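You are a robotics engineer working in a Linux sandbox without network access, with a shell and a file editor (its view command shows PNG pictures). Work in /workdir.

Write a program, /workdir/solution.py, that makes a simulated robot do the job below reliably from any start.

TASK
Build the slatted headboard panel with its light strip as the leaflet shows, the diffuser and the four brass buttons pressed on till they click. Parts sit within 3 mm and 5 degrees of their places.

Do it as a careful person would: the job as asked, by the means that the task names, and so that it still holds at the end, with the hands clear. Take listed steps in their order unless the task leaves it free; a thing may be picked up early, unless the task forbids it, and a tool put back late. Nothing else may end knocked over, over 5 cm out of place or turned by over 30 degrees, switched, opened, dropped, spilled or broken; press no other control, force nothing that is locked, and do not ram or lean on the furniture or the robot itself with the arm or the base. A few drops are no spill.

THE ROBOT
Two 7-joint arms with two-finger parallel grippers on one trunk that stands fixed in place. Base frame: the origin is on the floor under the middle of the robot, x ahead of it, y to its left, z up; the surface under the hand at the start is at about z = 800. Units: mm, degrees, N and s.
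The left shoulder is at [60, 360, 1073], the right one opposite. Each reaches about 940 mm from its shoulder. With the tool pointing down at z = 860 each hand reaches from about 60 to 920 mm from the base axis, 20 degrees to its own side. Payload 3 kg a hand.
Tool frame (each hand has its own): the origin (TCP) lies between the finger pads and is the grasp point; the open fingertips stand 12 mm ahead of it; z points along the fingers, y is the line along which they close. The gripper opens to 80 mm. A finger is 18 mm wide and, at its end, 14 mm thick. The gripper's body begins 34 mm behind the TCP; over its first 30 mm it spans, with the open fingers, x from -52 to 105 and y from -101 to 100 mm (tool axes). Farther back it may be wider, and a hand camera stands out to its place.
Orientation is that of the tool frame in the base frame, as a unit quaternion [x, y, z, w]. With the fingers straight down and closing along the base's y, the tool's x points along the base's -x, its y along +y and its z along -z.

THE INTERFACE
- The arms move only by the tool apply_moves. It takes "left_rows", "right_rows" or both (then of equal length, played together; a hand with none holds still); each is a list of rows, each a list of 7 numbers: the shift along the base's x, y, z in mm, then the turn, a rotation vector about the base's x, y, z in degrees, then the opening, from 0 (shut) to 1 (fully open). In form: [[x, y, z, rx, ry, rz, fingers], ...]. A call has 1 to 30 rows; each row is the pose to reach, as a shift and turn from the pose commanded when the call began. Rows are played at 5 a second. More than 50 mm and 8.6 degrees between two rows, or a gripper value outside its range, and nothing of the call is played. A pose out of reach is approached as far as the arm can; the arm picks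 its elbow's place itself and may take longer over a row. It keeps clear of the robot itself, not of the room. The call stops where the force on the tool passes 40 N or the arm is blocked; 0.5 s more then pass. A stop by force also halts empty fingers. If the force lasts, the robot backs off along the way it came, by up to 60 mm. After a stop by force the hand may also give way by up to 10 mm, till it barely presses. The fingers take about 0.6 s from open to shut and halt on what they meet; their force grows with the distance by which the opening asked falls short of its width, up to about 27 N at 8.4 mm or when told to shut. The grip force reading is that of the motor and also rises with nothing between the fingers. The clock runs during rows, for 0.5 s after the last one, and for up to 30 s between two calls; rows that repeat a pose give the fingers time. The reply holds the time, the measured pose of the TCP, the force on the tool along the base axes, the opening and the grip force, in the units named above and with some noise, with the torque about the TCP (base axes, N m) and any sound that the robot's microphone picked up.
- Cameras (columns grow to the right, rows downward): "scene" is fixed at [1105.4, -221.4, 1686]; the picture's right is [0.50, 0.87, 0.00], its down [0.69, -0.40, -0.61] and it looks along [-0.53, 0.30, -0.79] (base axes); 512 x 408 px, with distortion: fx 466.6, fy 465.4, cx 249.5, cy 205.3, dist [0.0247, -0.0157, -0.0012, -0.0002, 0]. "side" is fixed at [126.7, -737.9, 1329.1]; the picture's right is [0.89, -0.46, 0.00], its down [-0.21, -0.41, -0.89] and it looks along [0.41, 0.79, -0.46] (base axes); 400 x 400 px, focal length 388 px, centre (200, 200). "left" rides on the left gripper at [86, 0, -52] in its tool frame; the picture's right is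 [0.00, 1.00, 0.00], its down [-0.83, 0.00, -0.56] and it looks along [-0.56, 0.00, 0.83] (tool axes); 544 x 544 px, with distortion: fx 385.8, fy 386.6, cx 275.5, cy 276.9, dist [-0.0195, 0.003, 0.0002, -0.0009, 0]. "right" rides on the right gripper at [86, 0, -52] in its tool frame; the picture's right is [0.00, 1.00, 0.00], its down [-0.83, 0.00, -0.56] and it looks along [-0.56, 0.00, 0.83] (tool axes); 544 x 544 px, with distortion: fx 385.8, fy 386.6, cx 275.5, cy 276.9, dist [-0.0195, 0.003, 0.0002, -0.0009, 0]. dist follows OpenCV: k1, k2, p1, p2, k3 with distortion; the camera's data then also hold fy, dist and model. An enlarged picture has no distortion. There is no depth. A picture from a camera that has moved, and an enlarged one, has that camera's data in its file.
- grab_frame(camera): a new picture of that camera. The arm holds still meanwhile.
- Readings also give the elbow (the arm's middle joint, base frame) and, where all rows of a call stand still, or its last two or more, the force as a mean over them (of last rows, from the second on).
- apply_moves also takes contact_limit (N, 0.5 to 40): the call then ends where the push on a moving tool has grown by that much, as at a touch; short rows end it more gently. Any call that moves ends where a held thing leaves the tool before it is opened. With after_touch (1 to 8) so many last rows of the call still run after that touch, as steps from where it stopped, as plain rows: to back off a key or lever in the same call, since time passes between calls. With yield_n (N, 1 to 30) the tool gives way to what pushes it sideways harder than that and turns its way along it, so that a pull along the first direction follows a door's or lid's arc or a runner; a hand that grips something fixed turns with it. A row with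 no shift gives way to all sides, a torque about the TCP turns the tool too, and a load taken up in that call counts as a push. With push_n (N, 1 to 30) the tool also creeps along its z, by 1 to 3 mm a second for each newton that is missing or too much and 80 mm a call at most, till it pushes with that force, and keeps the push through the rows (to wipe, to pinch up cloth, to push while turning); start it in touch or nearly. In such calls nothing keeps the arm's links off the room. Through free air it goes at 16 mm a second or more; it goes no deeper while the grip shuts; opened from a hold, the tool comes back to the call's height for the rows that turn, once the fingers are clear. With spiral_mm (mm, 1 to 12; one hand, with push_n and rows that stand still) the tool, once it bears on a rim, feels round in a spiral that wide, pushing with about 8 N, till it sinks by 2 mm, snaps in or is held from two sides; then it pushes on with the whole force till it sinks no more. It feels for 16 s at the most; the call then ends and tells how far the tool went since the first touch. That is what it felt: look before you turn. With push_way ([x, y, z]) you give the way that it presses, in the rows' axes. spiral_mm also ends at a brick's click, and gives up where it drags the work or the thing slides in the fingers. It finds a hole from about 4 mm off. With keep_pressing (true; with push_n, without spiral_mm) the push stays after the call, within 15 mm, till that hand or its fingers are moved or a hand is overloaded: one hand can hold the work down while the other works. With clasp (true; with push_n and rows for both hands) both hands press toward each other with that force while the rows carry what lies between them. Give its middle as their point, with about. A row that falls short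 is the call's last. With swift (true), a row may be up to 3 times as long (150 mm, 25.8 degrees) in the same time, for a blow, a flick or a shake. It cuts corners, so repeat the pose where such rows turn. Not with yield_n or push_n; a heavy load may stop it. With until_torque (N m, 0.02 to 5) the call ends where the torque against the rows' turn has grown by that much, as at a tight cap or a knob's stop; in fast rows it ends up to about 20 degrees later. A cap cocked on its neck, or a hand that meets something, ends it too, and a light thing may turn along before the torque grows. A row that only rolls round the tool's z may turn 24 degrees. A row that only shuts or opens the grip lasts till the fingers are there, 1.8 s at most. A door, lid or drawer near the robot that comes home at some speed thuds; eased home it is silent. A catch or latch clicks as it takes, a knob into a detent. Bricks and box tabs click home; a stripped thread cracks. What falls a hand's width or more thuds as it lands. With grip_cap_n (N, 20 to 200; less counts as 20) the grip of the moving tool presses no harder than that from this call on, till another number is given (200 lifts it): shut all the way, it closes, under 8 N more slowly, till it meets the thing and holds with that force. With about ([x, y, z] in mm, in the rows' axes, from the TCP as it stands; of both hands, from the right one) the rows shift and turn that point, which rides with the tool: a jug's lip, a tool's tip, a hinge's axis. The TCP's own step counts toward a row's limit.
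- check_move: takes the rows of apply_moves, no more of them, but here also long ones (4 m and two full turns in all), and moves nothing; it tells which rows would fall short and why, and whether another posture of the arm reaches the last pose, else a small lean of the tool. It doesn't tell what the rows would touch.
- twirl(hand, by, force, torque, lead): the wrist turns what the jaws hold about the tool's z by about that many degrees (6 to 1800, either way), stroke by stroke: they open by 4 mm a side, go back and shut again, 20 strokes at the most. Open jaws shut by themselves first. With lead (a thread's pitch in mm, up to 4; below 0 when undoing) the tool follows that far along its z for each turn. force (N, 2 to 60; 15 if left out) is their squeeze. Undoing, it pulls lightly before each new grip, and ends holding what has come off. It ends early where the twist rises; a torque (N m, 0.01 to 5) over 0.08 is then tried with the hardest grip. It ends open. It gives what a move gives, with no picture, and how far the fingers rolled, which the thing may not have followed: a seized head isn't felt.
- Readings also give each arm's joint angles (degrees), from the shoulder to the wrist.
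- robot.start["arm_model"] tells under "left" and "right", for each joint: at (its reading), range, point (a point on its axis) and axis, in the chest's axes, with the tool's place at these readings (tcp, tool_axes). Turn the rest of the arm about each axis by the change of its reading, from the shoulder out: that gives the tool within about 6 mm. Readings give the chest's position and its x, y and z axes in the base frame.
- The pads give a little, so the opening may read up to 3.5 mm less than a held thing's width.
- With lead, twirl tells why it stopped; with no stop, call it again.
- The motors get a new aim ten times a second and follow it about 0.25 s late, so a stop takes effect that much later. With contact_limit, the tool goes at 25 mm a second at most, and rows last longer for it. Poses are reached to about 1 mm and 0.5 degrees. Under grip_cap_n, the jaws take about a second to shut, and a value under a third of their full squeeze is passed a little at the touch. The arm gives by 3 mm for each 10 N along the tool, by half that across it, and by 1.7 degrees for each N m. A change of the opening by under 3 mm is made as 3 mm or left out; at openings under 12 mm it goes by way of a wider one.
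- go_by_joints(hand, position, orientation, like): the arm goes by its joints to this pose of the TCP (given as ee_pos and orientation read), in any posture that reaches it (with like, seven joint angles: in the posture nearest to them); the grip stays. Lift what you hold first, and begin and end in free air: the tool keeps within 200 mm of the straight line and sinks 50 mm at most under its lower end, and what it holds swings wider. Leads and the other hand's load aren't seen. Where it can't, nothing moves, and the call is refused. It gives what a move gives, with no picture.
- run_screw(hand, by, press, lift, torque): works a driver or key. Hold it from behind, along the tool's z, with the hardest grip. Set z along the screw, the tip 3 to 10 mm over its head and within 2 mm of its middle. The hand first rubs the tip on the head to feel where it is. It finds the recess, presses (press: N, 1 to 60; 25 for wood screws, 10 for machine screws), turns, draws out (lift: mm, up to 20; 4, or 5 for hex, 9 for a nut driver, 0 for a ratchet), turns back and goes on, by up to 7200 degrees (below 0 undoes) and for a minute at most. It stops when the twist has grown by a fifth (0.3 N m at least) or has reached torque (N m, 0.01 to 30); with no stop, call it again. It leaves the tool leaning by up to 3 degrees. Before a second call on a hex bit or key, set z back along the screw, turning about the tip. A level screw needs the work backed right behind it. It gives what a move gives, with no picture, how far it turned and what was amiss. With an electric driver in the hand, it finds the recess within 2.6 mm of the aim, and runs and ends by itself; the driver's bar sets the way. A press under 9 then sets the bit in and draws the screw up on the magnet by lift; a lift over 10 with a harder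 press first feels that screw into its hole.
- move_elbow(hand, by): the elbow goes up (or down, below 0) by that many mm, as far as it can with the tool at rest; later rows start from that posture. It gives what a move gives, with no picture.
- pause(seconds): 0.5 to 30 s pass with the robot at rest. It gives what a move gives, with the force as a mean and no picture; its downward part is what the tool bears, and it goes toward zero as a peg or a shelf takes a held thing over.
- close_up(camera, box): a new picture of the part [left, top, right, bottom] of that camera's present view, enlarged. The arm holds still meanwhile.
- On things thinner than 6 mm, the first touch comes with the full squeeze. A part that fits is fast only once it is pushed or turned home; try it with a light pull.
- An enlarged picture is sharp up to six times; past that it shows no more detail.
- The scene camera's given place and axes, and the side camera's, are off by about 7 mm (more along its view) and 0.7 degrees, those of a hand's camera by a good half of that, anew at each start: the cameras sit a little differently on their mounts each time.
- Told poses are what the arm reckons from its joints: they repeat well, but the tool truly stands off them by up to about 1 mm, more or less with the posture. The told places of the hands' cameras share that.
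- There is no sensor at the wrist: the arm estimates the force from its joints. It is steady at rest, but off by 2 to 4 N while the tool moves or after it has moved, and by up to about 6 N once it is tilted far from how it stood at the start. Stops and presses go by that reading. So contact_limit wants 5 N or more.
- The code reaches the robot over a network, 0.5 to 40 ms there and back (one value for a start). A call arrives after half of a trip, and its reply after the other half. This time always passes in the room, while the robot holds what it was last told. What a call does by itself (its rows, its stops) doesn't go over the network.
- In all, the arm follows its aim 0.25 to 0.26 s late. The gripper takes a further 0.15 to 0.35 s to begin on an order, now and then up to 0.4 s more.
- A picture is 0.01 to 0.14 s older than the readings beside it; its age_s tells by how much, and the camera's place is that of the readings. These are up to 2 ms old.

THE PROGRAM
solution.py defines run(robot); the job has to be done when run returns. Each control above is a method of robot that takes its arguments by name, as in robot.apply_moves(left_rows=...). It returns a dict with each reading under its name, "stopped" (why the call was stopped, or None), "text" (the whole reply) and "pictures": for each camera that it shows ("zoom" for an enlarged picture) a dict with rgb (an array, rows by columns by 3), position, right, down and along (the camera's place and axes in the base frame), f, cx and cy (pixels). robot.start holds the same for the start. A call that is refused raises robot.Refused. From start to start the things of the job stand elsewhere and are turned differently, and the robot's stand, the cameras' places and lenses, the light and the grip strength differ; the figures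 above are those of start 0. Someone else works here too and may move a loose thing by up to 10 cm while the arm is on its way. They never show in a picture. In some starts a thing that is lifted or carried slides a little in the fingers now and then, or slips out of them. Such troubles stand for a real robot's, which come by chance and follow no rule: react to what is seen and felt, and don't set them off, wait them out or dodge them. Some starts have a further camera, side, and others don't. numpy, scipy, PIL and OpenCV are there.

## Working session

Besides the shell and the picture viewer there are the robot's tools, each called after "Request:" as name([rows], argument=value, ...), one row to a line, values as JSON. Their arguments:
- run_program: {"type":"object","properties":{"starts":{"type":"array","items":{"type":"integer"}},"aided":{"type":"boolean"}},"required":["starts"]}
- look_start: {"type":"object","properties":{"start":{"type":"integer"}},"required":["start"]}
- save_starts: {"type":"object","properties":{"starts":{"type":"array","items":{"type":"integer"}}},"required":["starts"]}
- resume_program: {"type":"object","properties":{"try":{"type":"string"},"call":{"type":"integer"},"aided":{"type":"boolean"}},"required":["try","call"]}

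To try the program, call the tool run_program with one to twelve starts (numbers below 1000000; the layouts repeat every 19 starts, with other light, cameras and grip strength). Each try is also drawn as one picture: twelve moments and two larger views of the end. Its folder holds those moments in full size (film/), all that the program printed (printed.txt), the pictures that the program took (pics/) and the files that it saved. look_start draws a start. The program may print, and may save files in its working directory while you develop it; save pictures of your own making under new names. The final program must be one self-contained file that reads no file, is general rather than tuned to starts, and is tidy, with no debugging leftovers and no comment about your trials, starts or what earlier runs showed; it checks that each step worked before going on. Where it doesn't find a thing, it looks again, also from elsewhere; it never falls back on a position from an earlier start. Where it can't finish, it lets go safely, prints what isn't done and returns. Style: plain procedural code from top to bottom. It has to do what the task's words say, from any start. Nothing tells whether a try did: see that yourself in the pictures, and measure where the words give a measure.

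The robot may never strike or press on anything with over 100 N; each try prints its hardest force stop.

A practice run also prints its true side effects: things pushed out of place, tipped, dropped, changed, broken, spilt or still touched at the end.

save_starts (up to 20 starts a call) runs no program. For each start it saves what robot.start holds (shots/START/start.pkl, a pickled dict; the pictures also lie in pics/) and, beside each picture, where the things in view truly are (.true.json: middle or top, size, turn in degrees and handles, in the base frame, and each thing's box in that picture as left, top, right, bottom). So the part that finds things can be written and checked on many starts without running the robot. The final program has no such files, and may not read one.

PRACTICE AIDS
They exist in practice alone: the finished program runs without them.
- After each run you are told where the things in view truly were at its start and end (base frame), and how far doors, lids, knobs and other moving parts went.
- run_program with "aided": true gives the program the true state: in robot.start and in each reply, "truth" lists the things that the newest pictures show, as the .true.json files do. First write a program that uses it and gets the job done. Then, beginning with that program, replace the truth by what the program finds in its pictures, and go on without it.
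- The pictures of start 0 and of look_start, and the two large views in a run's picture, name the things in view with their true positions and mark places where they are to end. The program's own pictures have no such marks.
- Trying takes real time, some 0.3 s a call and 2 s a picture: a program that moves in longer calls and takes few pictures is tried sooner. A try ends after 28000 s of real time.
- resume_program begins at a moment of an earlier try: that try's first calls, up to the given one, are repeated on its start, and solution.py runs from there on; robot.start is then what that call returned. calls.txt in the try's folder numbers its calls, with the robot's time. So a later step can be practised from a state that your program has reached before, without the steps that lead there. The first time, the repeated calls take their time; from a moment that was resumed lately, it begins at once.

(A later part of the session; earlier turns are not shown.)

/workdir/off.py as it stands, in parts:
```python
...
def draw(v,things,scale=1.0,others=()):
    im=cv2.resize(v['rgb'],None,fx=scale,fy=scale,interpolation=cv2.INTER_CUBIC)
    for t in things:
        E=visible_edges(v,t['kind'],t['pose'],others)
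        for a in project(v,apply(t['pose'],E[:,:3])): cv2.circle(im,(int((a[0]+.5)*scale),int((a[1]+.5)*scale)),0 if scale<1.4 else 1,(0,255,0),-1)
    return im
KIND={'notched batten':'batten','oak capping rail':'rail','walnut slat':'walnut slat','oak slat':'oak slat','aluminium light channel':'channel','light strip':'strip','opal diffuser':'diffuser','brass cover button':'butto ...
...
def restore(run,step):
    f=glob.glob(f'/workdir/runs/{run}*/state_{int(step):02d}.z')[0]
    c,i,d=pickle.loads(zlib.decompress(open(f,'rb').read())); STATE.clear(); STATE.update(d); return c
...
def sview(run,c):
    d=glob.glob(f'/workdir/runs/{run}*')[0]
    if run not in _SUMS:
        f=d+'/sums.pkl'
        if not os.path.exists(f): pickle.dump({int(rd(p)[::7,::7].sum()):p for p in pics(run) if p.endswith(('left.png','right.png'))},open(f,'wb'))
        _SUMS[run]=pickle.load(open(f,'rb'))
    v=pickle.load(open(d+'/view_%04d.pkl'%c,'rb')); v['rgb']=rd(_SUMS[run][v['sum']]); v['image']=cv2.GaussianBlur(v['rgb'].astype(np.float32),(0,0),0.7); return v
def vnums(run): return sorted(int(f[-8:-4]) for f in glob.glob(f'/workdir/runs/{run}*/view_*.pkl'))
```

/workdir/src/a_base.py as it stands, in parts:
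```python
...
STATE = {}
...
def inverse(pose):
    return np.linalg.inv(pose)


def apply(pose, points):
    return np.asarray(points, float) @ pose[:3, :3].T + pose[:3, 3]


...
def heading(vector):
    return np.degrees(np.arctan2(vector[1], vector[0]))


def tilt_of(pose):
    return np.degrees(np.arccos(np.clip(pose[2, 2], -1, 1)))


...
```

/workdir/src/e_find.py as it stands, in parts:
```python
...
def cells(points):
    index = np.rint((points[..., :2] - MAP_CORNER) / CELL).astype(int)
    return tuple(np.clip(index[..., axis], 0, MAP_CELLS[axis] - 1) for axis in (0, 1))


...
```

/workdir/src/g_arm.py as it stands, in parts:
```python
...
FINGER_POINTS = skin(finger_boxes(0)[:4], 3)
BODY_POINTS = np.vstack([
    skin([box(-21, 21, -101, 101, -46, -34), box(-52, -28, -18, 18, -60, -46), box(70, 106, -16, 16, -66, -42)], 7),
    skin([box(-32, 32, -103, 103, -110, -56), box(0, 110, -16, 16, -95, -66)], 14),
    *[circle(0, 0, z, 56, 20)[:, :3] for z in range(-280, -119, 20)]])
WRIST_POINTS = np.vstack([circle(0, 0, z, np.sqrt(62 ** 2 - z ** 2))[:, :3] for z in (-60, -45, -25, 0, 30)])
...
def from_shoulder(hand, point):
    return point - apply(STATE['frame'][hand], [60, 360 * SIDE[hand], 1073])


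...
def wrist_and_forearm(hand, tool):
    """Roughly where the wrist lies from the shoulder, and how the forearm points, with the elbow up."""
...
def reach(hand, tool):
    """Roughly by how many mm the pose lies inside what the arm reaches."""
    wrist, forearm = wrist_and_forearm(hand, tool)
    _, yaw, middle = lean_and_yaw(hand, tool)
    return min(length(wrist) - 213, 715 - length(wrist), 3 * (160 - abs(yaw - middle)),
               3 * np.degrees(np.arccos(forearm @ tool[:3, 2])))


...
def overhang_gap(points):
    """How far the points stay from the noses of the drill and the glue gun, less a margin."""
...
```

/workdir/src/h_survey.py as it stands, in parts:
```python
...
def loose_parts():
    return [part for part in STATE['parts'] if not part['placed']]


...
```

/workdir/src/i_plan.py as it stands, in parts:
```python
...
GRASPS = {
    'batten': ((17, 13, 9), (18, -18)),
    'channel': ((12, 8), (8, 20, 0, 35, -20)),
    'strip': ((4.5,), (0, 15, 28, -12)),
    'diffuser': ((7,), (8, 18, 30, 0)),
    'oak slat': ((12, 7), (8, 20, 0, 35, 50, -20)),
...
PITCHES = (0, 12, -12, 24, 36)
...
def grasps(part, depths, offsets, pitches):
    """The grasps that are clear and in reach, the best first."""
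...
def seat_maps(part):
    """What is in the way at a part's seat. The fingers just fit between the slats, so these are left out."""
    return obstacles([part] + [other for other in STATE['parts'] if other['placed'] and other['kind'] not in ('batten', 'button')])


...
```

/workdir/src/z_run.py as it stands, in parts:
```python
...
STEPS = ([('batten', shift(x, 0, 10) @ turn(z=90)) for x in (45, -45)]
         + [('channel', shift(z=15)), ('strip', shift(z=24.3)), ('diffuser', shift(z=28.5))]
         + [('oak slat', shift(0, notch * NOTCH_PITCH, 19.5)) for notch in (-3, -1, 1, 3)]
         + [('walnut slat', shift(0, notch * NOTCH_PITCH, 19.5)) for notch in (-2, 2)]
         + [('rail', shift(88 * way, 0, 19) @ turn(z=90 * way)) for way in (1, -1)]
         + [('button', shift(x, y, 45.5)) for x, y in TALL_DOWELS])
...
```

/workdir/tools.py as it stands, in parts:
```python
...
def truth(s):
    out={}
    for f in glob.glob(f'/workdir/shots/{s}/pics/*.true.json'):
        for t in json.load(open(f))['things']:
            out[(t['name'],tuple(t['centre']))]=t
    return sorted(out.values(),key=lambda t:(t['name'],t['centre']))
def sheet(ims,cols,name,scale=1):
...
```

View /workdir/v/a.png

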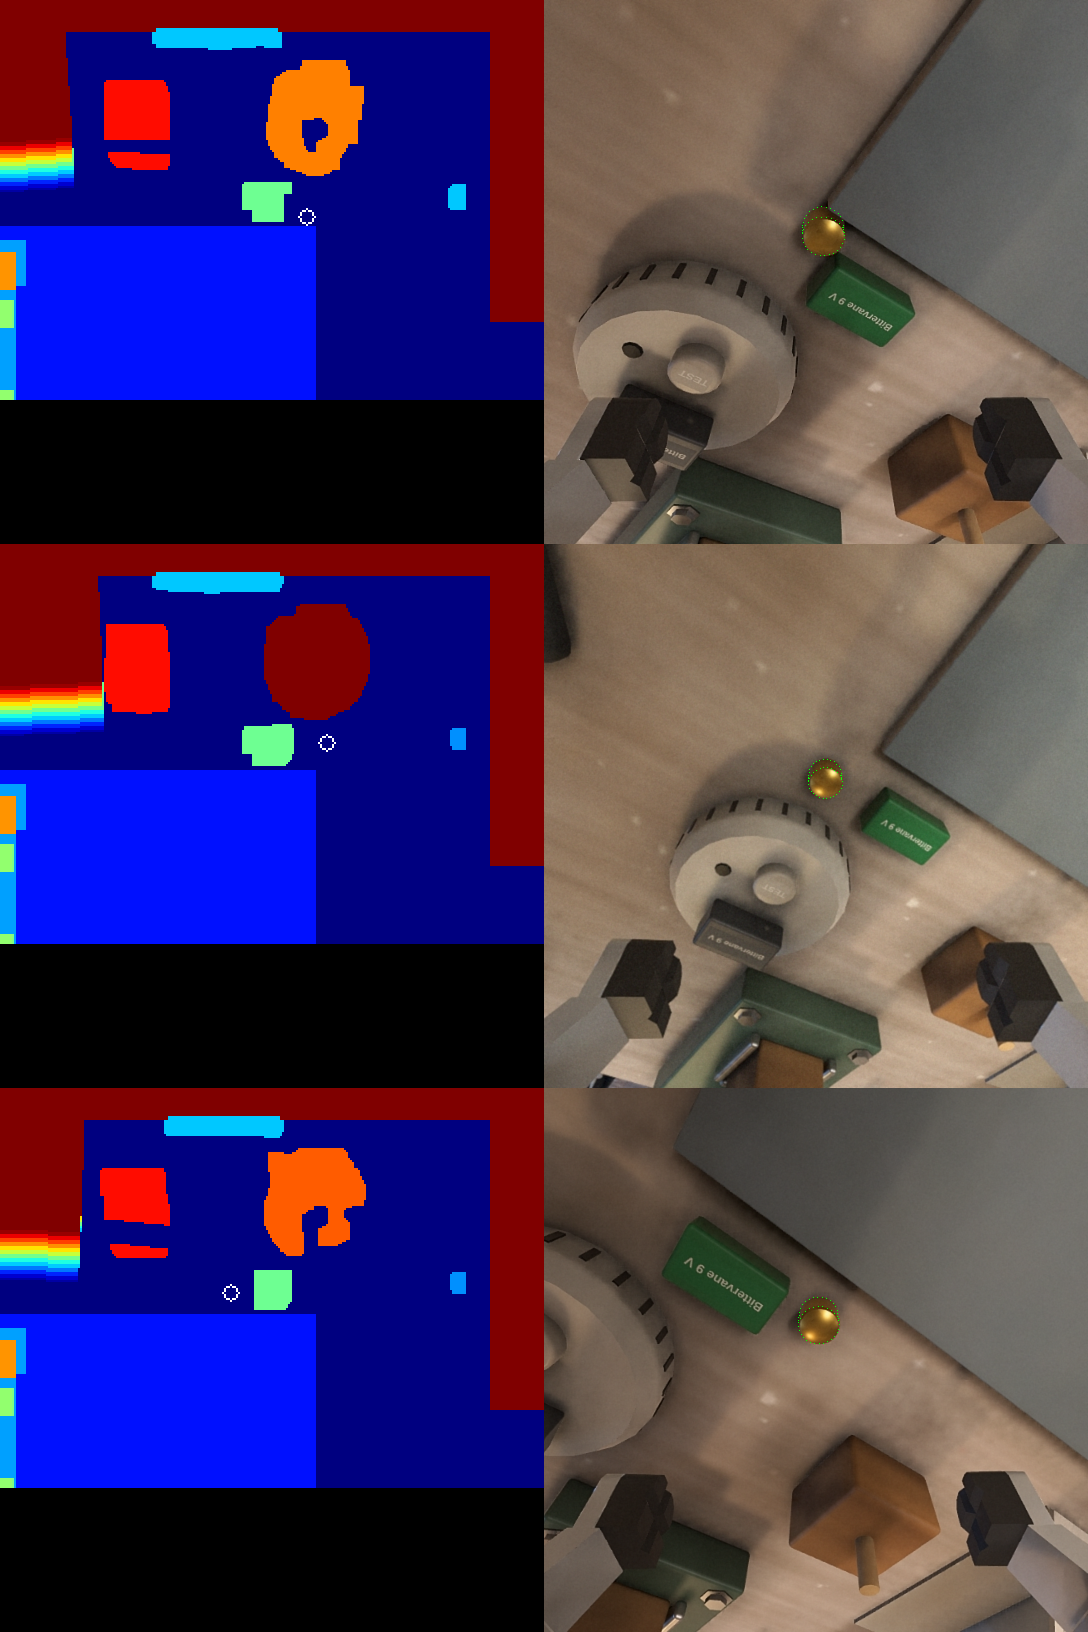

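```bash
cd /workdir; for s in 62 66 75 58; do echo == $s; grep -n -i "but" runs/016_start$s/log.txt | grep -v "last look" | cut -c1-220 | head -24; done
```

```text
== 62
7:[42] scan 17 rai(-28,-372,8|0.93) dif(-158,-88,-7|0.91) rai(-28,-310,7|0.89) bat(-28,-200,-1|0.87) bat(-28,-253,-1|0.86) but(77,-470,-19|0.79) but(143,-445,-15|0.76) but(-24,-473,-17|0.81) but(-132,-473,-17|0.84)
163:[379] ==== step 13 button cpu 160
166:[388] inspect button [-132.8 -473.2  -15.4] yaw -0.0 tilt 0.5 clarity 0.83
167:[390] pick button right cost 4.37 play 16 hold [0.   0.   8.51] pitch 0.54 fix [-0.29  0.97 -0.56] 0.0 support 0.85 49
177:[411] ==== step 14 button cpu 165
178:[415] inspect button [ -24.7 -474.4  -15.3] yaw -0.0 tilt 0.9 clarity 0.86
179:[417] pick button right cost 0.7 play 16 hold [0.   0.   8.52] pitch 0.89 fix [-0.36  1.1  -0.13] 0.0 support 0.9 49
189:[438] ==== step 15 button cpu 169
190:[442] inspect button [ 140.9 -443.9  -14.9] yaw 0.0 tilt 0.3 clarity 0.75
191:[442] NO GRASP button
192:[446] inspect button [  77.2 -471.   -15. ] yaw -0.0 tilt 0.8 clarity 0.87
193:[448] pick button right cost 0.22 play 16 hold [0.   0.   8.52] pitch 0.81 fix [-0.47 -0.56 -0.09] 0.0 support 0.86 49
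202:[463] ==== step 16 button cpu 180
203:[467] inspect button [ 141.2 -444.2  -16. ] yaw 0.0 tilt 0.7 clarity 0.77
204:[467] NO GRASP button
205:[471] inspect button [ 141.5 -444.2  -16. ] yaw 0.0 tilt 0.4 clarity 0.77
206:[471] NO GRASP button
207:[475] inspect button [ 141.2 -444.3  -15.8] yaw 0.0 tilt 0.4 clarity 0.77
208:[475] NO GRASP button
209:[479] inspect button [ 141.1 -444.1  -15.6] yaw 0.0 tilt 0.6 clarity 0.75
210:[479] NO GRASP button
211:[483] inspect button [ 141.3 -444.2  -15.3] yaw -0.0 tilt 0.3 clarity 0.77
212:[483] NO GRASP button
213:[487] inspect button [ 140.9 -444.1  -15.4] yaw 0.0 tilt 0.5 clarity 0.77
== 66
7:[42] scan 16 rai(-27,-372,7|0.93) bat(-27,-200,-2|0.88) rai(-27,-310,7|0.88) bat(-27,-253,-1|0.86) but(135,-462,-15|0.78) but(54,-463,-19|0.76) but(-95,-476,-16|0.79) but(-32,-447,-5|0.80)
165:[397] ==== step 13 button cpu 155
166:[401] inspect button [ -32.4 -446.7   -2.7] yaw -0.0 tilt 0.7 clarity 0.83
168:[405] pick button right cost 0.58 play 16 hold [0.   0.   8.52] pitch 0.69 fix [ 0.11 -0.19 -0.39] 0.0 support 0.86 49
179:[430] ==== step 14 button cpu 161
180:[434] inspect button [ -94.1 -476.8  -15.8] yaw -0.0 tilt 0.9 clarity 0.84
181:[436] pick button right cost 0.68 play 16 hold [0.   0.   8.52] pitch 0.86 fix [-0.18 -1.04 -0.26] 0.0 support 0.86 49
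189:[451] ==== step 15 button cpu 165
190:[456] inspect button [ 134.9 -461.9  -15.2] yaw -0.0 tilt 0.8 clarity 0.84
191:[459] pick button right cost 36.13 play 9 hold [-9.94  0.   14.33] pitch 47.27 fix [-0.97  0.32  0.01] 0.0 support 0.9 37
196:[471] inspect button [  52.7 -464.2  -15.2] yaw -0.0 tilt 1.0 clarity 0.85
197:[473] pick button right cost 0.62 play 16 hold [0.   0.   8.53] pitch 1.0 fix [-0.24 -0.26 -0.32] 0.0 support 0.74 49
206:[491] ==== step 16 button cpu 174
207:[495] inspect button [ 160.4 -464.8  -16.1] yaw 0.0 tilt 0.4 clarity 0.83
208:[495] NO GRASP button
209:[499] inspect button [ 160.  -464.5  -15. ] yaw -0.0 tilt 0.1 clarity 0.83
210:[499] NO GRASP button
211:[503] inspect button [ 160.1 -464.5  -15.4] yaw 0.0 tilt 0.2 clarity 0.82
212:[503] NO GRASP button
213:[507] inspect button [ 160.2 -464.6  -15.4] yaw 0.0 tilt 0.5 clarity 0.85
214:[507] NO GRASP button
215:[511] inspect button [ 160.4 -464.5  -16. ] yaw 0.0 tilt 0.4 clarity 0.84
216:[511] NO GRASP button
217:[515] inspect button [ 160.3 -464.4  -16. ] yaw -0.0 tilt 0.2 clarity 0.81
== 75
7:[42] scan 17 rai(-36,-299,8|0.97) rai(-28,-371,8|0.92) dif(-158,-87,-7|0.91) bat(-28,-200,0|0.90) bat(-56,-243,0|0.86) but(-140,-468,-17|0.76) but(-101,-489,-16|0.83) but(-81,-444,-3|0.83) but(155,-367,-17|0.77)
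209:[517] ==== step 13 button cpu 203
210:[522] inspect button [ -81.3 -444.    -4.5] yaw 0.0 tilt 0.2 clarity 0.88
211:[524] pick button right cost 2.78 play 16 hold [0.   0.   8.51] pitch 0.21 fix [0.02 0.55 0.19] 0.0 support 0.83 49
220:[544] ==== step 14 button cpu 210
221:[548] inspect button [ 153.  -367.6  -15.4] yaw 0.0 tilt 0.8 clarity 0.86
222:[548] NO GRASP button
224:[554] inspect button [-141.4 -466.6  -17.1] yaw 0.0 tilt 0.6 clarity 0.83
225:[556] pick button right cost 16.28 play 16 hold [-2.7   0.   10.99] pitch 24.26 fix [-0.87 -0.69 -0.42] 0.0 support 0.91 48
234:[577] ==== step 15 button cpu 221
235:[581] inspect button [ 153.3 -367.3  -16.3] yaw 0.0 tilt 0.6 clarity 0.89
236:[581] NO GRASP button
237:[585] inspect button [-100.6 -489.6  -16.7] yaw 0.0 tilt 0.9 clarity 0.91
238:[587] pick button right cost 4.81 play 16 hold [0.   0.   8.52] pitch 0.91 fix [-0.15 -0.88  0.05] 0.0 support 0.91 49
242:[593] LOST button [  76.78 -141.79   73.17] 0.0
243:[599] scan 2 but(153,-367,-16|0.89) but(58,-181,-2|0.83)
244:[603] inspect button [  57.9 -182.1   -3.9] yaw -0.0 tilt 0.6 clarity 0.87
245:[605] pick button right cost 0.11 play 16 hold [0.   0.   8.52] pitch 0.63 fix [-0.01  0.31 -0.01] 0.0 support 0.93 49
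254:[625] ==== step 16 button cpu 245
255:[629] inspect button [ 153.4 -367.4  -16.3] yaw 0.0 tilt 0.8 clarity 0.88
256:[629] NO GRASP button
257:[633] inspect button [ 153.3 -367.2  -15.8] yaw 0.0 tilt 0.8 clarity 0.86
258:[633] NO GRASP button
259:[637] inspect button [ 153.6 -367.2  -16.4] yaw 0.0 tilt 0.5 clarity 0.87
== 58
7:[42] scan 16 rai(-28,-370,8|0.96) bat(-28,-200,0|0.91) rai(-28,-309,8|0.90) bat(-28,-252,0|0.87) but(-10,-469,-13|0.83) but(124,-486,-17|0.79) but(105,-489,-13|0.79) but(144,-246,-17|0.83)
157:[370] ==== step 13 button cpu 124
158:[374] inspect button [ 145.2 -248.1  -15.6] yaw 0.0 tilt 1.0 clarity 0.86
159:[376] pick button right cost 9.58 play 16 hold [-1.13  0.   10.12] pitch 11.01 fix [-1.18  0.48 -0.3 ] 0.0 support 0.88 49
168:[394] ==== step 14 button cpu 130
169:[398] inspect button [ -12.5 -469.6  -13.7] yaw -88.0 tilt 86.4 clarity 0.76
170:[400] pick button right cost 12.5 play 16 hold [ 1.36 -0.    7.84] pitch 61.36 fix [0.48 0.98 0.22] 0.0 support 0.83 49
173:[405] aside button [-165.  120.    0.] 13.04
176:[415] inspect button [-165.9  121.6   -2.3] yaw -0.0 tilt 0.8 clarity 0.89
177:[417] pick button right cost 0.38 play 16 hold [-0.    0.    8.52] pitch 0.85 fix [-0.29  0.1  -0.15] 0.0 support 0.89 49
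185:[430] ==== step 15 button cpu 142
186:[434] inspect button [ 123.3 -485.   -15.3] yaw -44.9 tilt 139.5 clarity 0.72
187:[434] NO GRASP button
188:[438] inspect button [ 105.8 -489.   -14.8] yaw 0.0 tilt 0.3 clarity 0.87
190:[440] pick button right cost 18.83 play 16 hold [-4.34  0.   11.07] pitch 36.2 fix [-0.05 -0.46 -0.23] 0.0 support 0.79 40
199:[458] ==== step 16 button cpu 152
200:[462] inspect button [ 121.6 -481.6  -16.9] yaw 180.0 tilt 179.6 clarity 0.84
201:[464] pick button right cost 15.12 play 16 hold [1.46 0.   8.88] pitch 159.89 fix [ 0.24 -1.97  0.81] 0.0 support 0.94 74
204:[469] aside button [  40. -230.    0.] 111.69
207:[479] inspect button [  38.  -235.1   -2.6] yaw 124.2 tilt 83.3 clarity 0.81
208:[481] pick button right cost 0.0 play 16 hold [ 0.   -0.    5.01] pitch 83.28 fix [ 0.38  0.41 -0.64] 0.0 support 0.91 47
211:[486] aside button [  40. -230.    0.] 35.4
213:[494] inspect button [  45.  -236.5   -3.7] yaw -0.0 tilt 0.8 clarity 0.88
214:[496] pick button right cost 0.2 play 16 hold [0.   0.   8.52] pitch 0.75 fix [-0.67  0.92 -0.29] 0.0 support 0.91 49
```

```bash
cd /workdir; sed -n '/step 11/,$p' runs/016_start69/log.txt | cut -c1-200 | head -120
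```

```text
[314] ==== step 11 rail cpu 99
[318] inspect rail [ -28.4 -310.     7.4] yaw -0.0 tilt 0.2 clarity 0.87
[320] pick rail right cost 0.0 play 16 hold [-18.     0.     7.44] pitch 0.0 fix [-0.6  -0.38 -0.2 ] 0.16 support 0.96 64
[323]   miss [ 0.09 -0.14 -0.33]
[324]   gap 23.3
[325]   TAKE FAILED [-0.01 -0.04 -0.13]
[330] inspect rail [ -28.2 -371.8    7.7] yaw 0.0 tilt 0.9 clarity 0.93
[332] pick rail right cost 1.45 play 16 hold [-18.     0.     7.44] pitch 0.0 fix [ 0.59 -0.45 -0.32] 0.13 support 0.97 62
[335]   miss [ 0.21  0.27 -0.2 ]
[336]   gap 23.0
[337]   TAKE FAILED [ 0.31 -0.14  0.49]
[342] inspect rail [ -31.6 -309.7    5. ] yaw -8.3 tilt 89.0 clarity 0.85
[344] pick rail right cost 0.0 play 16 hold [-54.     0.     8.16] pitch 90.0 fix [-1.52  0.45  0.47] 0.93 support 0.7 142
[347]   miss [-0.13  0.29  0.16]
[348]   gap 38.1
[350] SHORT right [ 14. -85. 146.] 217.68 162.45 ['stopped in row 5 (right hand): the held thing left the tool; the commanded pose is now the measured one'] [61.6, -10.3, -39.0, 159.7, -4.1, 26.8, 7.7
[350] LOST rail [ -21.55 -252.26   64.16] 3.1
[356] scan 6 rai(-27,-372,7|0.93) rai(-24,-276,4|0.70)
[360] inspect rail [ -24.7 -276.5    4.2] yaw 6.3 tilt 89.5 clarity 0.85
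[362] pick rail right cost 0.0 play 16 hold [-54.     0.     8.16] pitch 90.0 fix [0.11 0.21 0.25] 0.35 support 0.53 142
[365]   miss [0.17 0.41 0.02]
[366]   gap 37.9
[367] SHORT right [ -78. -283.   58.] 0.37 0.45 ['stopped in row 5 (right hand): the held thing left the tool; the commanded pose is now the measured one'] [44.7, -7.3, -21.3, 160.3, -8.0, 27.1, 24.3]
[367] LOST rail [ -24.47 -277.05   49.83] 27.9
[373] scan 6 rai(-26,-271,4|0.83)
[377] inspect rail [ -27.1 -272.1    5. ] yaw 3.8 tilt 87.7 clarity 0.87
[379] pick rail right cost 0.0 play 16 hold [-54.     0.     8.16] pitch 90.0 fix [-0.18  0.43  0.02] 0.96 support 0.73 141
[382]   miss [-0.3   0.45  0.08]
[383]   gap 38.2
[387]   hold change [1.36 3.04 1.21] [ 0.05 -0.22 -0.05] merit 0.72 20
[390] pick rail left cost 0 play 18 hold [-54.15   0.    19.  ] pitch 0.0 fix [-0.15  2.39 -0.05] 0.45 support 0.27 98
[392] aside rail [-165.    0.    4.] 90.0
[394]   hold change [0.33 0.03 0.06] [ 0.16  0.   -0.04] merit 0.73 20
[395]   lowered [0.43 0.93 5.57] [0.4, -1.4, 0.1] True
[402] inspect rail [-166.7   -1.4    4.2] yaw 90.1 tilt 89.6 clarity 0.85
[404] pick rail right cost 0.0 play 16 hold [-54.     0.     8.16] pitch 90.0 fix [0.1  0.57 0.23] 0.08 support 0.57 146
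[407]   miss [-0.44  0.29 -0.19]
[408]   gap 37.9
[411]   hold change [ 0.58 -2.48 -0.65] [ 0.38 -0.1  -0.99] merit 0.62 20
[414] pick rail left cost 0 play 18 hold [-54.48   0.    19.  ] pitch 0.0 fix [0.42 0.77 0.25] 0.26 support 0.87 99
[417]   miss [-0.12  0.43  0.09]
[418]   gap 31.6
[423] aside rail [-165.    0.    7.] 0.0
[425]   hold change [-0.01  0.14  0.01] [-0.07 -0.   -0.05] merit 0.75 20
[426]   lowered [-0.31  0.33  0.34] [0.8, 1.1, 0.5] True
[432] inspect rail [-165.2    0.1    8. ] yaw 89.9 tilt 0.4 clarity 0.93
[434] pick rail left cost 0.0 play 16 hold [-18.    -0.     7.44] pitch 0.0 fix [-0.3  -0.67 -0.17] 0.22 support 0.99 88
[437]   miss [ 0.47  0.15 -0.11]
[438]   gap 23.3
[439]   TAKE FAILED [ 0.47  0.25 -0.01]
[442] UNWIND left [-6.7, -34.4, 56.7, 157.8, 38.2, 49.7, -72.5] [43.6, -20.9, 2.4, 160.1, 1.0, 40.8, -45.0]
[446] inspect rail [-159.9    3.8    4.8] yaw 97.2 tilt 88.9 clarity 0.86
[448] pick rail left cost 3.91 play 16 hold [-54.     0.     8.16] pitch 90.0 fix [-0.01  0.23  0.  ] 0.12 support 0.76 160
[451]   miss [-0.06  0.11 -0.67]
[452]   gap 38.1
[455]   hold change [ 0.13 -3.02 -0.18] [0.71 0.1  0.92] merit 0.75 1.2
[458] pick rail right cost 0 play 18 hold [-54.01   0.    19.  ] pitch 0.0 fix [-0.28  1.62  1.07] 0.24 support 0.8 90
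[461]   miss [-0.11  0.25 -0.27]
[462]   gap 31.8
[467] aside rail [-165.   -0.    7.] 0.0
[469]   hold change [-0.92 -0.15 -0.11] [-0.18 -0.42  0.09] merit 0.67 20
[470]   lowered [ 0.14 -0.43  0.26] [-2.6, -0.6, 3.2] False
[476] inspect rail [-164.8    0.6    7.4] yaw 90.1 tilt 0.5 clarity 0.93
[478] UNWIND right [3.0, -39.7, 51.4, 130.0, 30.6, 79.1, 16.0] [68.7, -22.2, -1.6, 131.7, -0.7, 70.5, 43.0]
[480] pick rail right cost 0.0 play 16 hold [-18.    -0.     7.44] pitch 0.0 fix [-0.4   0.21  0.3 ] 0.06 support 0.97 64
[483]   miss [ 0.16 -0.34 -0.04]
[484]   gap 23.3
[485]   TAKE FAILED [ 0.16 -0.34  0.06]
[490] inspect rail [-162.6   -2.8    4.1] yaw 83.6 tilt 90.5 clarity 0.85
[492] pick rail right cost 0.0 play 16 hold [-54.     0.     8.16] pitch 90.0 fix [-0.15  0.57  0.03] 0.17 support 0.61 140
[495]   miss [-0.03 -0.38  0.11]
[496]   gap 37.7
[499]   hold change [ 2.88 -7.64 -0.92] [ 0.44  0.1  -6.21] merit 0.67 20
[502] pick rail left cost 0 play 18 hold [-53.9   0.   19. ] pitch 0.0 fix [-2.73  0.25  0.02] 0.73 support 0.86 99
[505]   miss [-0.32  0.23  0.1 ]
[506]   gap 31.6
[511] aside rail [-165.    0.    7.] 0.0
[513]   hold change [-0.57 -0.25  0.35] [ 0.12  0.03 -0.04] merit 0.74 20
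[514]   lowered [ 0.13 -0.07  0.86] [-0.4, -0.2, 1.3] True
[520] inspect rail [-164.7   -0.3    7.4] yaw 89.8 tilt 0.3 clarity 0.94
[522] pick rail left cost 2.0 play 16 hold [18.    0.    7.44] pitch 0.0 fix [-0.28 -0.    0.29] 0.2 support 0.99 88
[525]   miss [0.03 0.47 0.08]
[526]   gap 23.1
[527]   TAKE FAILED [0.03 0.37 0.28]
[530] UNWIND left [-4.4, -26.9, 56.8, 153.9, 31.8, 46.3, -64.2] [46.1, -15.9, 3.5, 155.5, 1.8, 40.4, -42.1]
[534] inspect rail [ -27.2 -367.1    7.1] yaw -0.4 tilt 0.2 clarity 0.90
[536] pick rail left cost 2.0 play 16 hold [18.   -0.    7.44] pitch 0.0 fix [-0.35 -0.03 -0.19] 0.04 support 0.98 88
[539]   miss [-0.75 -0.01 -0.48]
[540]   gap 23.5
[541]   TAKE FAILED [-0.64  0.09 -0.38]
[546]   last look button 0 0.0
[546]   last look button 0 0.0
[546]   last look button 0 0.0
[546]   last look button 0 0.0
[546]   last look batten 649 0.81
[546]   last look batten 646 0.86
[546]   last look channel 145 0.86
[546]   last look strip 0 0.0
[546]   last look diffuser 207 0.94
[546]   last look oak slat 214 0.92
[546]   last look oak slat 230 0.96
[546]   last look oak slat 226 0.87
[546]   last look oak slat 244 0.93
[546]   last look walnut slat 235 0.84
[546]   last look walnut slat 241 0.84
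[546]   last look rail 0 0.0
[546]   last look rail 0 0.0
[547] ==== step 11 rail cpu 267
```

```bash
cd /workdir; export OMP_NUM_THREADS=1; cat > t15.py <<'E'
from off import *
def why(hand,tool,gap,maps):
    finger = FINGER_POINTS + [0, gap / 2, 0]
    fingers = apply(tool, np.vstack([finger, finger * [1, -1, 1]]))
    wrist = wrist_and_forearm(hand, tool)[0] - from_shoulder(hand, np.zeros(3))
    body=apply(tool,BODY_POINTS); w=wrist+WRIST_POINTS
    return np.array([reach(hand,tool)]+[(p[:,2]-h[cells(p)]).min() for p,h in ((fingers,maps[0]),(body,maps[1]),(w,maps[1]))]+[overhang_gap(body),overhang_gap(w)])
if __name__=='__main__':
  for run in ('016_start69','016_start58','016_start62','016_start66','016_start70','016_start71','016_start78','016_start65','016_start68','016_start75'):
    restore(run,11)
    print(run,[ (p['kind'][:3],p['pose'][:3,3].round(),round(tilt_of(p['pose'])),round(heading(p['pose'][:,0]))) for p in loose_parts()][:0],[s['pose'][:3,3].round() for s in STATE['screens']],heading(STATE['screens'][0]['pose'][:,0]))
    part=[p for p in loose_parts() if p['kind']=='rail'][0]; seat=STEPS[11][1]
    G=grasps(part,*GRASPS['rail'],PITCHES); maps=seat_maps(part)
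    for g in G[:(8 if '69' in run else 1)]:
        print('  ',g['hand'],g['hold'][:3,3],round(g['cost']),why(g['hand'],seat@inverse(g['hold']),36,maps))
E
python t15.py
```

```text
016_start69 [] [array([123., -24., -24.]), array([186., 380., 183.]), array([ 120., -553.,   96.])] 0.035101726309495006
   right [-40.   0.  19.] 0 [127.66   6.   -21.78 165.   324.29 376.71]
   right [-40.   0.  19.] 0 [-54.92   6.   -21.78 165.   195.63 304.09]
   left [-40.   0.  19.] 6 [-21.4    6.   -21.78 165.   324.29 277.38]
   right [-42.43  -0.    12.05] 6 [127.11   9.12 -25.28 175.5  284.34 344.08]
   right [-35.82   0.    28.68] 6 [-57.53   6.   -25.28 176.13 184.28 268.91]
   left [-35.82   0.    28.68] 12 [-31.67   6.   -25.28 174.67 332.75 310.35]
   right [-43.51  -0.     4.3 ] 12 [ 94.98  10.88 -30.63 177.97 228.9  303.63]
   left [-40.   0.  19.] 14 [103.23   6.   -21.78 180.   195.63 216.44]
016_start58 [] [array([141.,   1., -24.]), array([186., 380., 184.]), array([ 105., -551.,  103.])] -0.13209893255919408
   right [-40.  -0.  19.] 0 [110.91   6.     5.94 165.   324.3  367.64]
016_start62 [] [array([157.,   1., -24.]), array([186., 380., 184.]), array([ 110., -558.,  100.])] 3.697483509242826
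   left [-40.  -0.  19.] 4 [-14.24   6.    35.   166.5  324.12 280.22]
016_start66 [] [array([162., -28., -24.]), array([186., 381., 184.]), array([ 110., -555.,  102.])] 2.440485638312772
   right [-40.   0.  19.] 6 [ 33.62   6.    35.   165.   324.48 368.48]
016_start70 [] [array([167.,   1., -24.]), array([186., 380., 183.]), array([ 118., -553.,   93.])] -1.0450367362695474
   right [-40.   0.  19.] 0 [117.01   6.    35.   165.   324.4  374.02]
016_start71 [] [array([140.,  -1., -24.]), array([186., 380., 184.]), array([ 119., -551.,  101.])] -0.04839088328322018
   right [-40.  -0.  19.] 0 [110.85   6.     5.94 165.   324.37 367.71]
016_start78 [] [array([171.,   2., -24.]), array([187., 381., 184.]), array([ 109., -557.,  101.])] 0.7880761171949859
   right [-40.  -0.  19.] 0 [118.57   6.    35.   165.   324.58 373.  ]
016_start65 [] [array([141.,   2., -24.]), array([187., 380., 184.]), array([ 109., -557.,  101.])] -0.35470749261872075
   right [-40.   0.  19.] 6 [ 57.11   6.     5.94 180.   323.9  363.55]
016_start68 [] [array([160.,  -6., -24.]), array([186., 380., 183.]), array([ 107., -552.,  102.])] 2.708006516697462
   right [-40.  -0.  19.] 0 [ 86.27   6.    35.   165.   324.12 363.33]
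016_start75 [] [array([172.,  -3., -24.]), array([187., 380., 184.]), array([ 109., -556.,  101.])] -2.22648469625184
   right [-40.   0.  19.] 0 [118.56   6.    35.   165.   323.77 371.9 ]
```

```bash
cd /workdir; export OMP_NUM_THREADS=1; ls runs/016_start69 | grep -v -E "pkl|\.z"; grep -E "leaflet" runs/016_start*/log.txt | cut -c1-100; cat > t16.py <<'E'
from off import *
ims=[]
for run in ('016_start69','016_start58'):
    restore(run,0)
    n=[k for k in vnums(run) if k<50][-2:]
    for k in n: ims.append(draw(sview(run,k),[STATE['screens'][0]]))
sheet(ims,2,'v/a.png')
E
python t16.py
```

```text
calls.txt
film
film.png
joints.txt
log.txt
pics
printed.txt
solution.py
runs/016_start58/log.txt:[5] leaflet [139.61  -0.04 -24.  ]
runs/016_start58/log.txt:[46] leaflet [140.55   0.88 -24.  ]
runs/016_start62/log.txt:[5] leaflet [157.13  -1.61 -24.  ]
runs/016_start62/log.txt:[46] leaflet [156.73   0.77 -24.  ]
runs/016_start63/log.txt:[5] leaflet [166.25  17.82 -24.  ]
runs/016_start63/log.txt:[47] leaflet [166.78  17.16 -24.  ]
runs/016_start65/log.txt:[5] leaflet [140.31  -0.05 -24.  ]
runs/016_start65/log.txt:[47] leaflet [141.01   1.88 -24.  ]
runs/016_start66/log.txt:[5] leaflet [165.43 -29.46 -24.  ]
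runs/016_start66/log.txt:[46] leaflet [162.06 -28.34 -24.  ]
runs/016_start67/log.txt:[5] leaflet [157.21  19.93 -24.  ]
runs/016_start67/log.txt:[47] leaflet [157.97  21.18 -24.  ]
runs/016_start68/log.txt:[5] leaflet [162.14  -7.95 -24.  ]
runs/016_start68/log.txt:[48] leaflet [160.23  -6.2  -24.  ]
runs/016_start69/log.txt:[5] leaflet [127.49 -32.24 -24.  ]
runs/016_start69/log.txt:[46] leaflet [122.66 -24.17 -24.  ]
runs/016_start70/log.txt:[5] leaflet [167.71  -2.4  -24.  ]
runs/016_start70/log.txt:[47] leaflet [167.04   1.   -24.  ]
runs/016_start71/log.txt:[5] leaflet [140.27  -0.29 -24.  ]
runs/016_start71/log.txt:[47] leaflet [140.12  -1.23 -24.  ]
runs/016_start75/log.txt:[5] leaflet [169.8   -3.34 -24.  ]
runs/016_start75/log.txt:[46] leaflet [172.28  -2.52 -24.  ]
runs/016_start78/log.txt:[5] leaflet [171.32   1.61 -24.  ]
runs/016_start78/log.txt:[47] leaflet [170.55   2.4  -24.  ]
```

View /workdir/v/a.png

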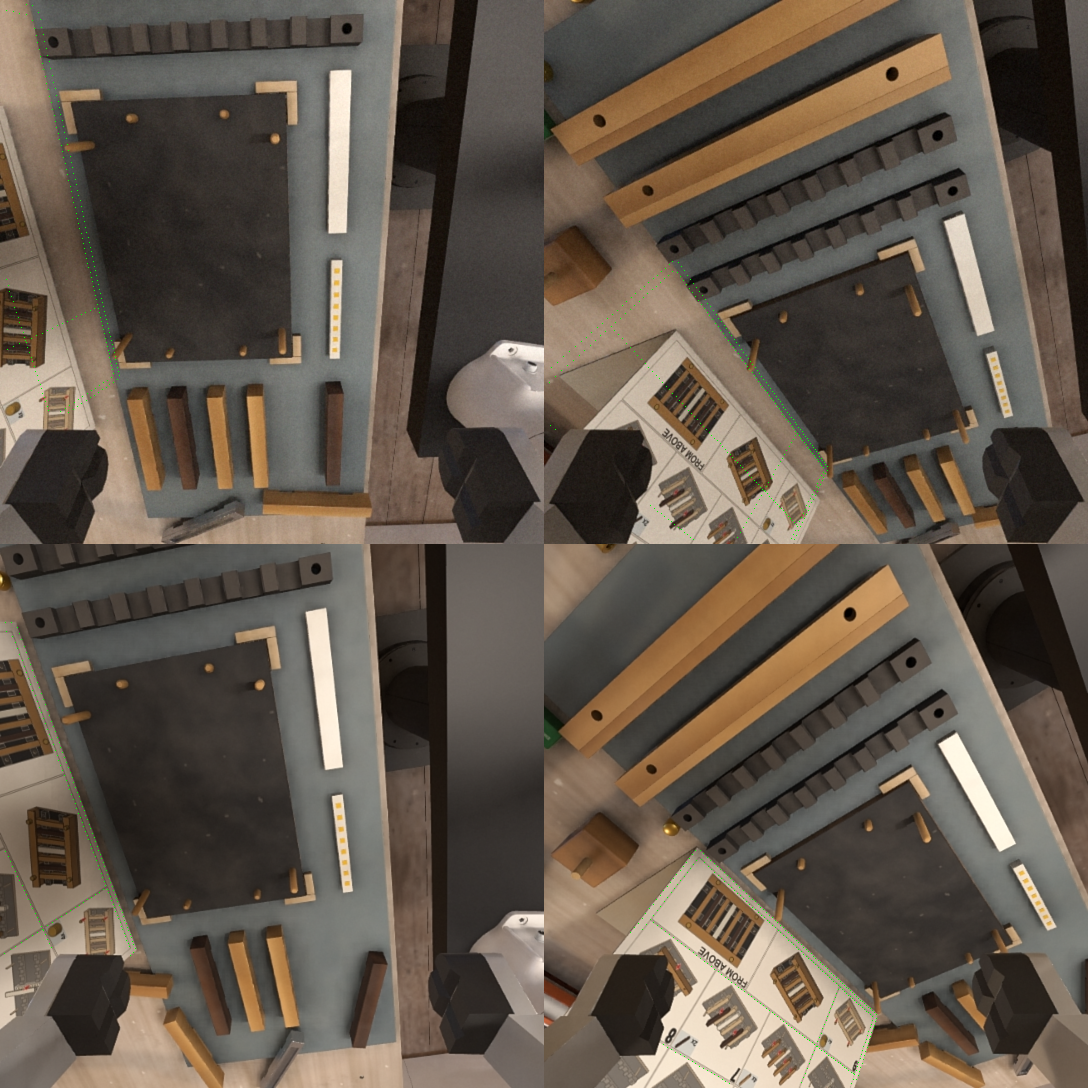

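Request:
save_starts(starts=[100,101,102,103,104,105,106,107,108,109,110,111,112,113,114,115,116,117,118,119])

```text
shots/100: start.pkl, pics/000_scene.true.json, pics/000_right.true.json, pics/000_left.true.json, pics/000_side.true.json
shots/101: start.pkl, pics/000_scene.true.json, pics/000_right.true.json, pics/000_left.true.json, pics/000_side.true.json
shots/102: start.pkl, pics/000_scene.true.json, pics/000_right.true.json, pics/000_left.true.json, pics/000_side.true.json
shots/103: start.pkl, pics/000_scene.true.json, pics/000_right.true.json, pics/000_left.true.json, pics/000_side.true.json
shots/104: start.pkl, pics/000_scene.true.json, pics/000_right.true.json, pics/000_left.true.json, pics/000_side.true.json
shots/105: start.pkl, pics/000_scene.true.json, pics/000_right.true.json, pics/000_left.true.json, pics/000_side.true.json
shots/106: start.pkl, pics/000_scene.true.json, pics/000_right.true.json, pics/000_left.true.json, pics/000_side.true.json
shots/107: start.pkl, pics/000_scene.true.json, pics/000_right.true.json, pics/000_left.true.json, pics/000_side.true.json
shots/108: start.pkl, pics/000_scene.true.json, pics/000_right.true.json, pics/000_left.true.json, pics/000_side.true.json
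shots/109: start.pkl, pics/000_scene.true.json, pics/000_right.true.json, pics/000_left.true.json, pics/000_side.true.json
shots/110: start.pkl, pics/000_scene.true.json, pics/000_right.true.json, pics/000_left.true.json, pics/000_side.true.json
shots/111: start.pkl, pics/000_scene.true.json, pics/000_right.true.json, pics/000_left.true.json, pics/000_side.true.json
shots/112: start.pkl, pics/000_scene.true.json, pics/000_right.true.json, pics/000_left.true.json, pics/000_side.true.json
shots/113: start.pkl, pics/000_scene.true.json, pics/000_right.true.json, pics/000_left.true.json, pics/000_side.true.json
shots/114: start.pkl, pics/000_scene.true.json, pics/000_right.true.json, pics/000_left.true.json, pics/000_side.true.json
shots/115: start.pkl, pics/000_scene.true.json, pics/000_right.true.json, pics/000_left.true.json, pics/000_side.true.json
shots/116: start.pkl, pics/000_scene.true.json, pics/000_right.true.json, pics/000_left.true.json, pics/000_side.true.json
shots/117: start.pkl, pics/000_scene.true.json, pics/000_right.true.json, pics/000_left.true.json, pics/000_side.true.json
shots/118: start.pkl, pics/000_scene.true.json, pics/000_right.true.json, pics/000_left.true.json, pics/000_side.true.json
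shots/119: start.pkl, pics/000_scene.true.json, pics/000_right.true.json, pics/000_left.true.json, pics/000_side.true.json
```

```bash
cd /workdir; ls shots | tr '\n' ' '; python - <<'E'
from tools import *
for t in truth(5): print(t['name'],t['centre'],t.get('size'),t.get('turn'),t.get('tilt'),[k for k in t if k not in('name','centre','size','turn','tilt','box')])
E
```

```text
0 1 10 100 101 102 103 104 105 106 107 108 109 11 110 111 112 113 114 115 116 117 118 119 12 13 14 15 16 17 18 2 3 4 5 6 7 8 9 aluminium light channel [567.0, 506.0, 821.0] [20.0, 160.0, 18.0] None 0 ['yaw', 'foot_top_z']
brass cover button [505.0, -394.0, 807.0] [18.0, 18.0, 15.0] None 0 ['yaw', 'foot_top_z']
brass cover button [607.0, -391.0, 807.0] [18.0, 18.0, 15.0] None 0 ['yaw', 'foot_top_z']
brass cover button [671.0, -364.0, 807.0] [18.0, 18.0, 15.0] None 0 ['yaw', 'foot_top_z']
light strip [372.0, 168.0, 817.0] [12.0, 130.0, 11.0] None 0 ['yaw', 'foot_top_z']
notched batten [502.0, -173.0, 822.0] [295.0, 22.0, 20.0] None 0 ['yaw', 'foot_top_z']
notched batten [502.0, -120.0, 822.0] [295.0, 22.0, 20.0] None 0 ['yaw', 'foot_top_z']
oak capping rail [502.0, -292.0, 831.0] [300.0, 32.0, 38.0] None 0 ['yaw', 'foot_top_z']
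oak capping rail [502.0, -230.0, 831.0] [300.0, 32.0, 38.0] None 0 ['yaw', 'foot_top_z']
oak slat [423.0, 355.0, 825.0] [20.0, 160.0, 27.0] None 0 ['yaw', 'foot_top_z']
oak slat [474.0, 355.0, 825.0] [20.0, 160.0, 27.0] None 0 ['yaw', 'foot_top_z']
oak slat [525.0, 355.0, 825.0] [20.0, 160.0, 27.0] None 0 ['yaw', 'foot_top_z']
oak slat [627.0, 355.0, 825.0] [20.0, 160.0, 27.0] None 0 ['yaw', 'foot_top_z']
opal diffuser [372.0, -8.0, 816.0] [20.0, 160.0, 9.0] None 0 ['yaw', 'foot_top_z']
walnut slat [333.0, 449.0, 825.0] [20.0, 160.0, 27.0] None 0 ['yaw', 'foot_top_z']
walnut slat [576.0, 355.0, 825.0] [20.0, 160.0, 27.0] None 0 ['yaw', 'foot_top_z']
```

```bash
cd /workdir; export OMP_NUM_THREADS=1; cat > lay.py <<'E'
from off import *
CENT=[(580,130),(480,-20),(480,30),(480,130),(630,130),(530,80),(580,180),(580,-20),(630,30),(630,80),(580,30),(530,130),(480,80),(530,80),(480,-20),(580,30),(430,80),(530,-20),(480,30)]
if __name__=='__main__':
  for l in range(19):
    T=truth(l); C=np.array([*CENT[l],824]); T2=truth([s for s in range(100,119) if s%19==l][0])
    same=[t['centre'] for t in T]==[t['centre'] for t in T2]
    print(l,same,' '.join('%s(%d,%d,%d|%d,%d)'%(KIND[t['name']][:3],*(np.array(t['centre'])-C),t['yaw'],t['tilt']) for t in T if t['name'] in KIND and (KIND[t['name']]=='button' or t['yaw']%90 or t['tilt'])))
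E
python lay.py; cat > t17.py <<'E'
from off import *
run='016_start62'; restore(run,0)
n=[k for k in vnums(run) if 33<k<50]; print(n)
sheet([sview(run,k)['rgb'] for k in n[:6]],3,'v/a.png',0.8)
E
python t17.py
```

```text
0 True cha(18,459,-5|57,12) but(-103,-471,-17|106,0) but(-47,-414,-5|178,0) but(166,-307,-17|73,0) oak(145,301,-1|-144,11)
1 True cha(-23,455,-4|-27,9) but(-12,-469,-15|-176,90) but(124,-485,-15|-152,151) but(145,-248,-17|-131,0) oak(100,396,1|-167,0) oak(182,248,-4|80,5) wal(-168,339,1|-15,0)
2 True cha(-26,449,-3|91,0) but(-105,-487,-17|-93,0) but(13,-416,-5|85,0) but(163,-320,-17|-176,0) oak(161,302,-4|-144,5)
3 True cha(-90,449,-3|68,0) but(-87,-486,-17|53,0) but(39,-425,-5|117,0) but(76,-417,-5|44,0)
4 True cha(-108,400,-3|-102,0) but(-8,-465,-17|79,0) but(64,-444,-5|136,0) but(150,-332,-17|-162,0) bat(13,-251,-2|-178,0)
5 True cha(37,426,-3|99,0) but(-25,-474,-17|127,0) but(77,-471,-17|-104,0) but(141,-444,-17|-97,0) wal(-197,369,1|170,0)
6 True cha(-60,459,-5|-68,16) but(-78,-425,-5|-13,0) but(22,-466,-17|149,0) but(36,-429,-5|-17,0) bat(-53,-198,-2|178,0) wal(185,305,-4|46,6)
7 True cha(-130,422,-3|-120,0) but(-114,-485,-17|135,0) but(-105,-445,-5|-71,0) but(158,-282,-17|-125,0) bat(-67,-242,-2|-1,0) oak(157,326,-14|-177,90)
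8 True cha(28,456,-4|162,8) but(-149,-471,-17|-136,0) but(-102,-458,-15|-1,90) but(28,-470,-17|124,0) oak(-119,481,-14|-83,90) oak(178,306,-10|14,0)
9 True cha(85,420,-3|79,0) but(-94,-477,-17|156,0) but(-32,-447,-5|-4,0) but(135,-462,-17|19,0) wal(-117,461,0|170,8)
10 True cha(10,391,-3|-87,0) but(-105,-482,-17|-100,0) but(108,-427,-5|-17,0) but(130,-469,-17|-88,0) oak(31,440,1|89,0)
11 True but(-56,-465,-17|170,0) but(118,-427,-5|-53,0) but(158,-331,-17|100,0) wal(178,322,-14|23,90)
12 True cha(43,453,-4|127,13) but(-92,-474,-17|67,0) but(57,-462,-17|-42,0) but(120,-430,-5|46,0) oak(-136,407,1|85,0)
13 True cha(35,460,-6|111,16) but(-131,-482,-17|-116,0) but(-130,-425,-5|-90,0) but(10,-482,-17|134,180) oak(175,322,-10|154,0)
14 True cha(-96,460,-4|150,8) but(-117,-483,-17|-20,0) but(-13,-436,-5|-49,0) but(51,-422,-5|166,0) oak(174,328,-4|-62,5)
15 True cha(22,448,-3|95,0) but(-135,-488,-17|-126,0) but(35,-471,-17|-128,0) but(122,-415,-5|-125,0) oak(98,321,1|1,0) wal(-136,437,1|-41,0)
16 True cha(62,424,-3|-117,0) but(-92,-462,-17|41,0) but(130,-478,-17|-164,0) but(160,-252,-17|124,0) rai(-56,-377,7|-8,0) oak(174,308,-4|-101,5)
17 True cha(-56,428,-3|-104,0) but(-141,-469,-17|143,0) but(18,-473,-17|-114,0) but(71,-477,-17|49,0) oak(85,295,1|-7,0) wal(196,279,-10|45,0)
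18 True cha(-78,478,-14|91,90) but(-141,-467,-17|-137,0) but(-100,-490,-17|-30,0) but(-81,-444,-5|-116,0) bat(-56,-243,-2|-3,0) rai(-36,-299,7|179,0) oak(191,293,-4|-101,5)
[34, 36, 38, 40, 42, 44, 46, 48]
```

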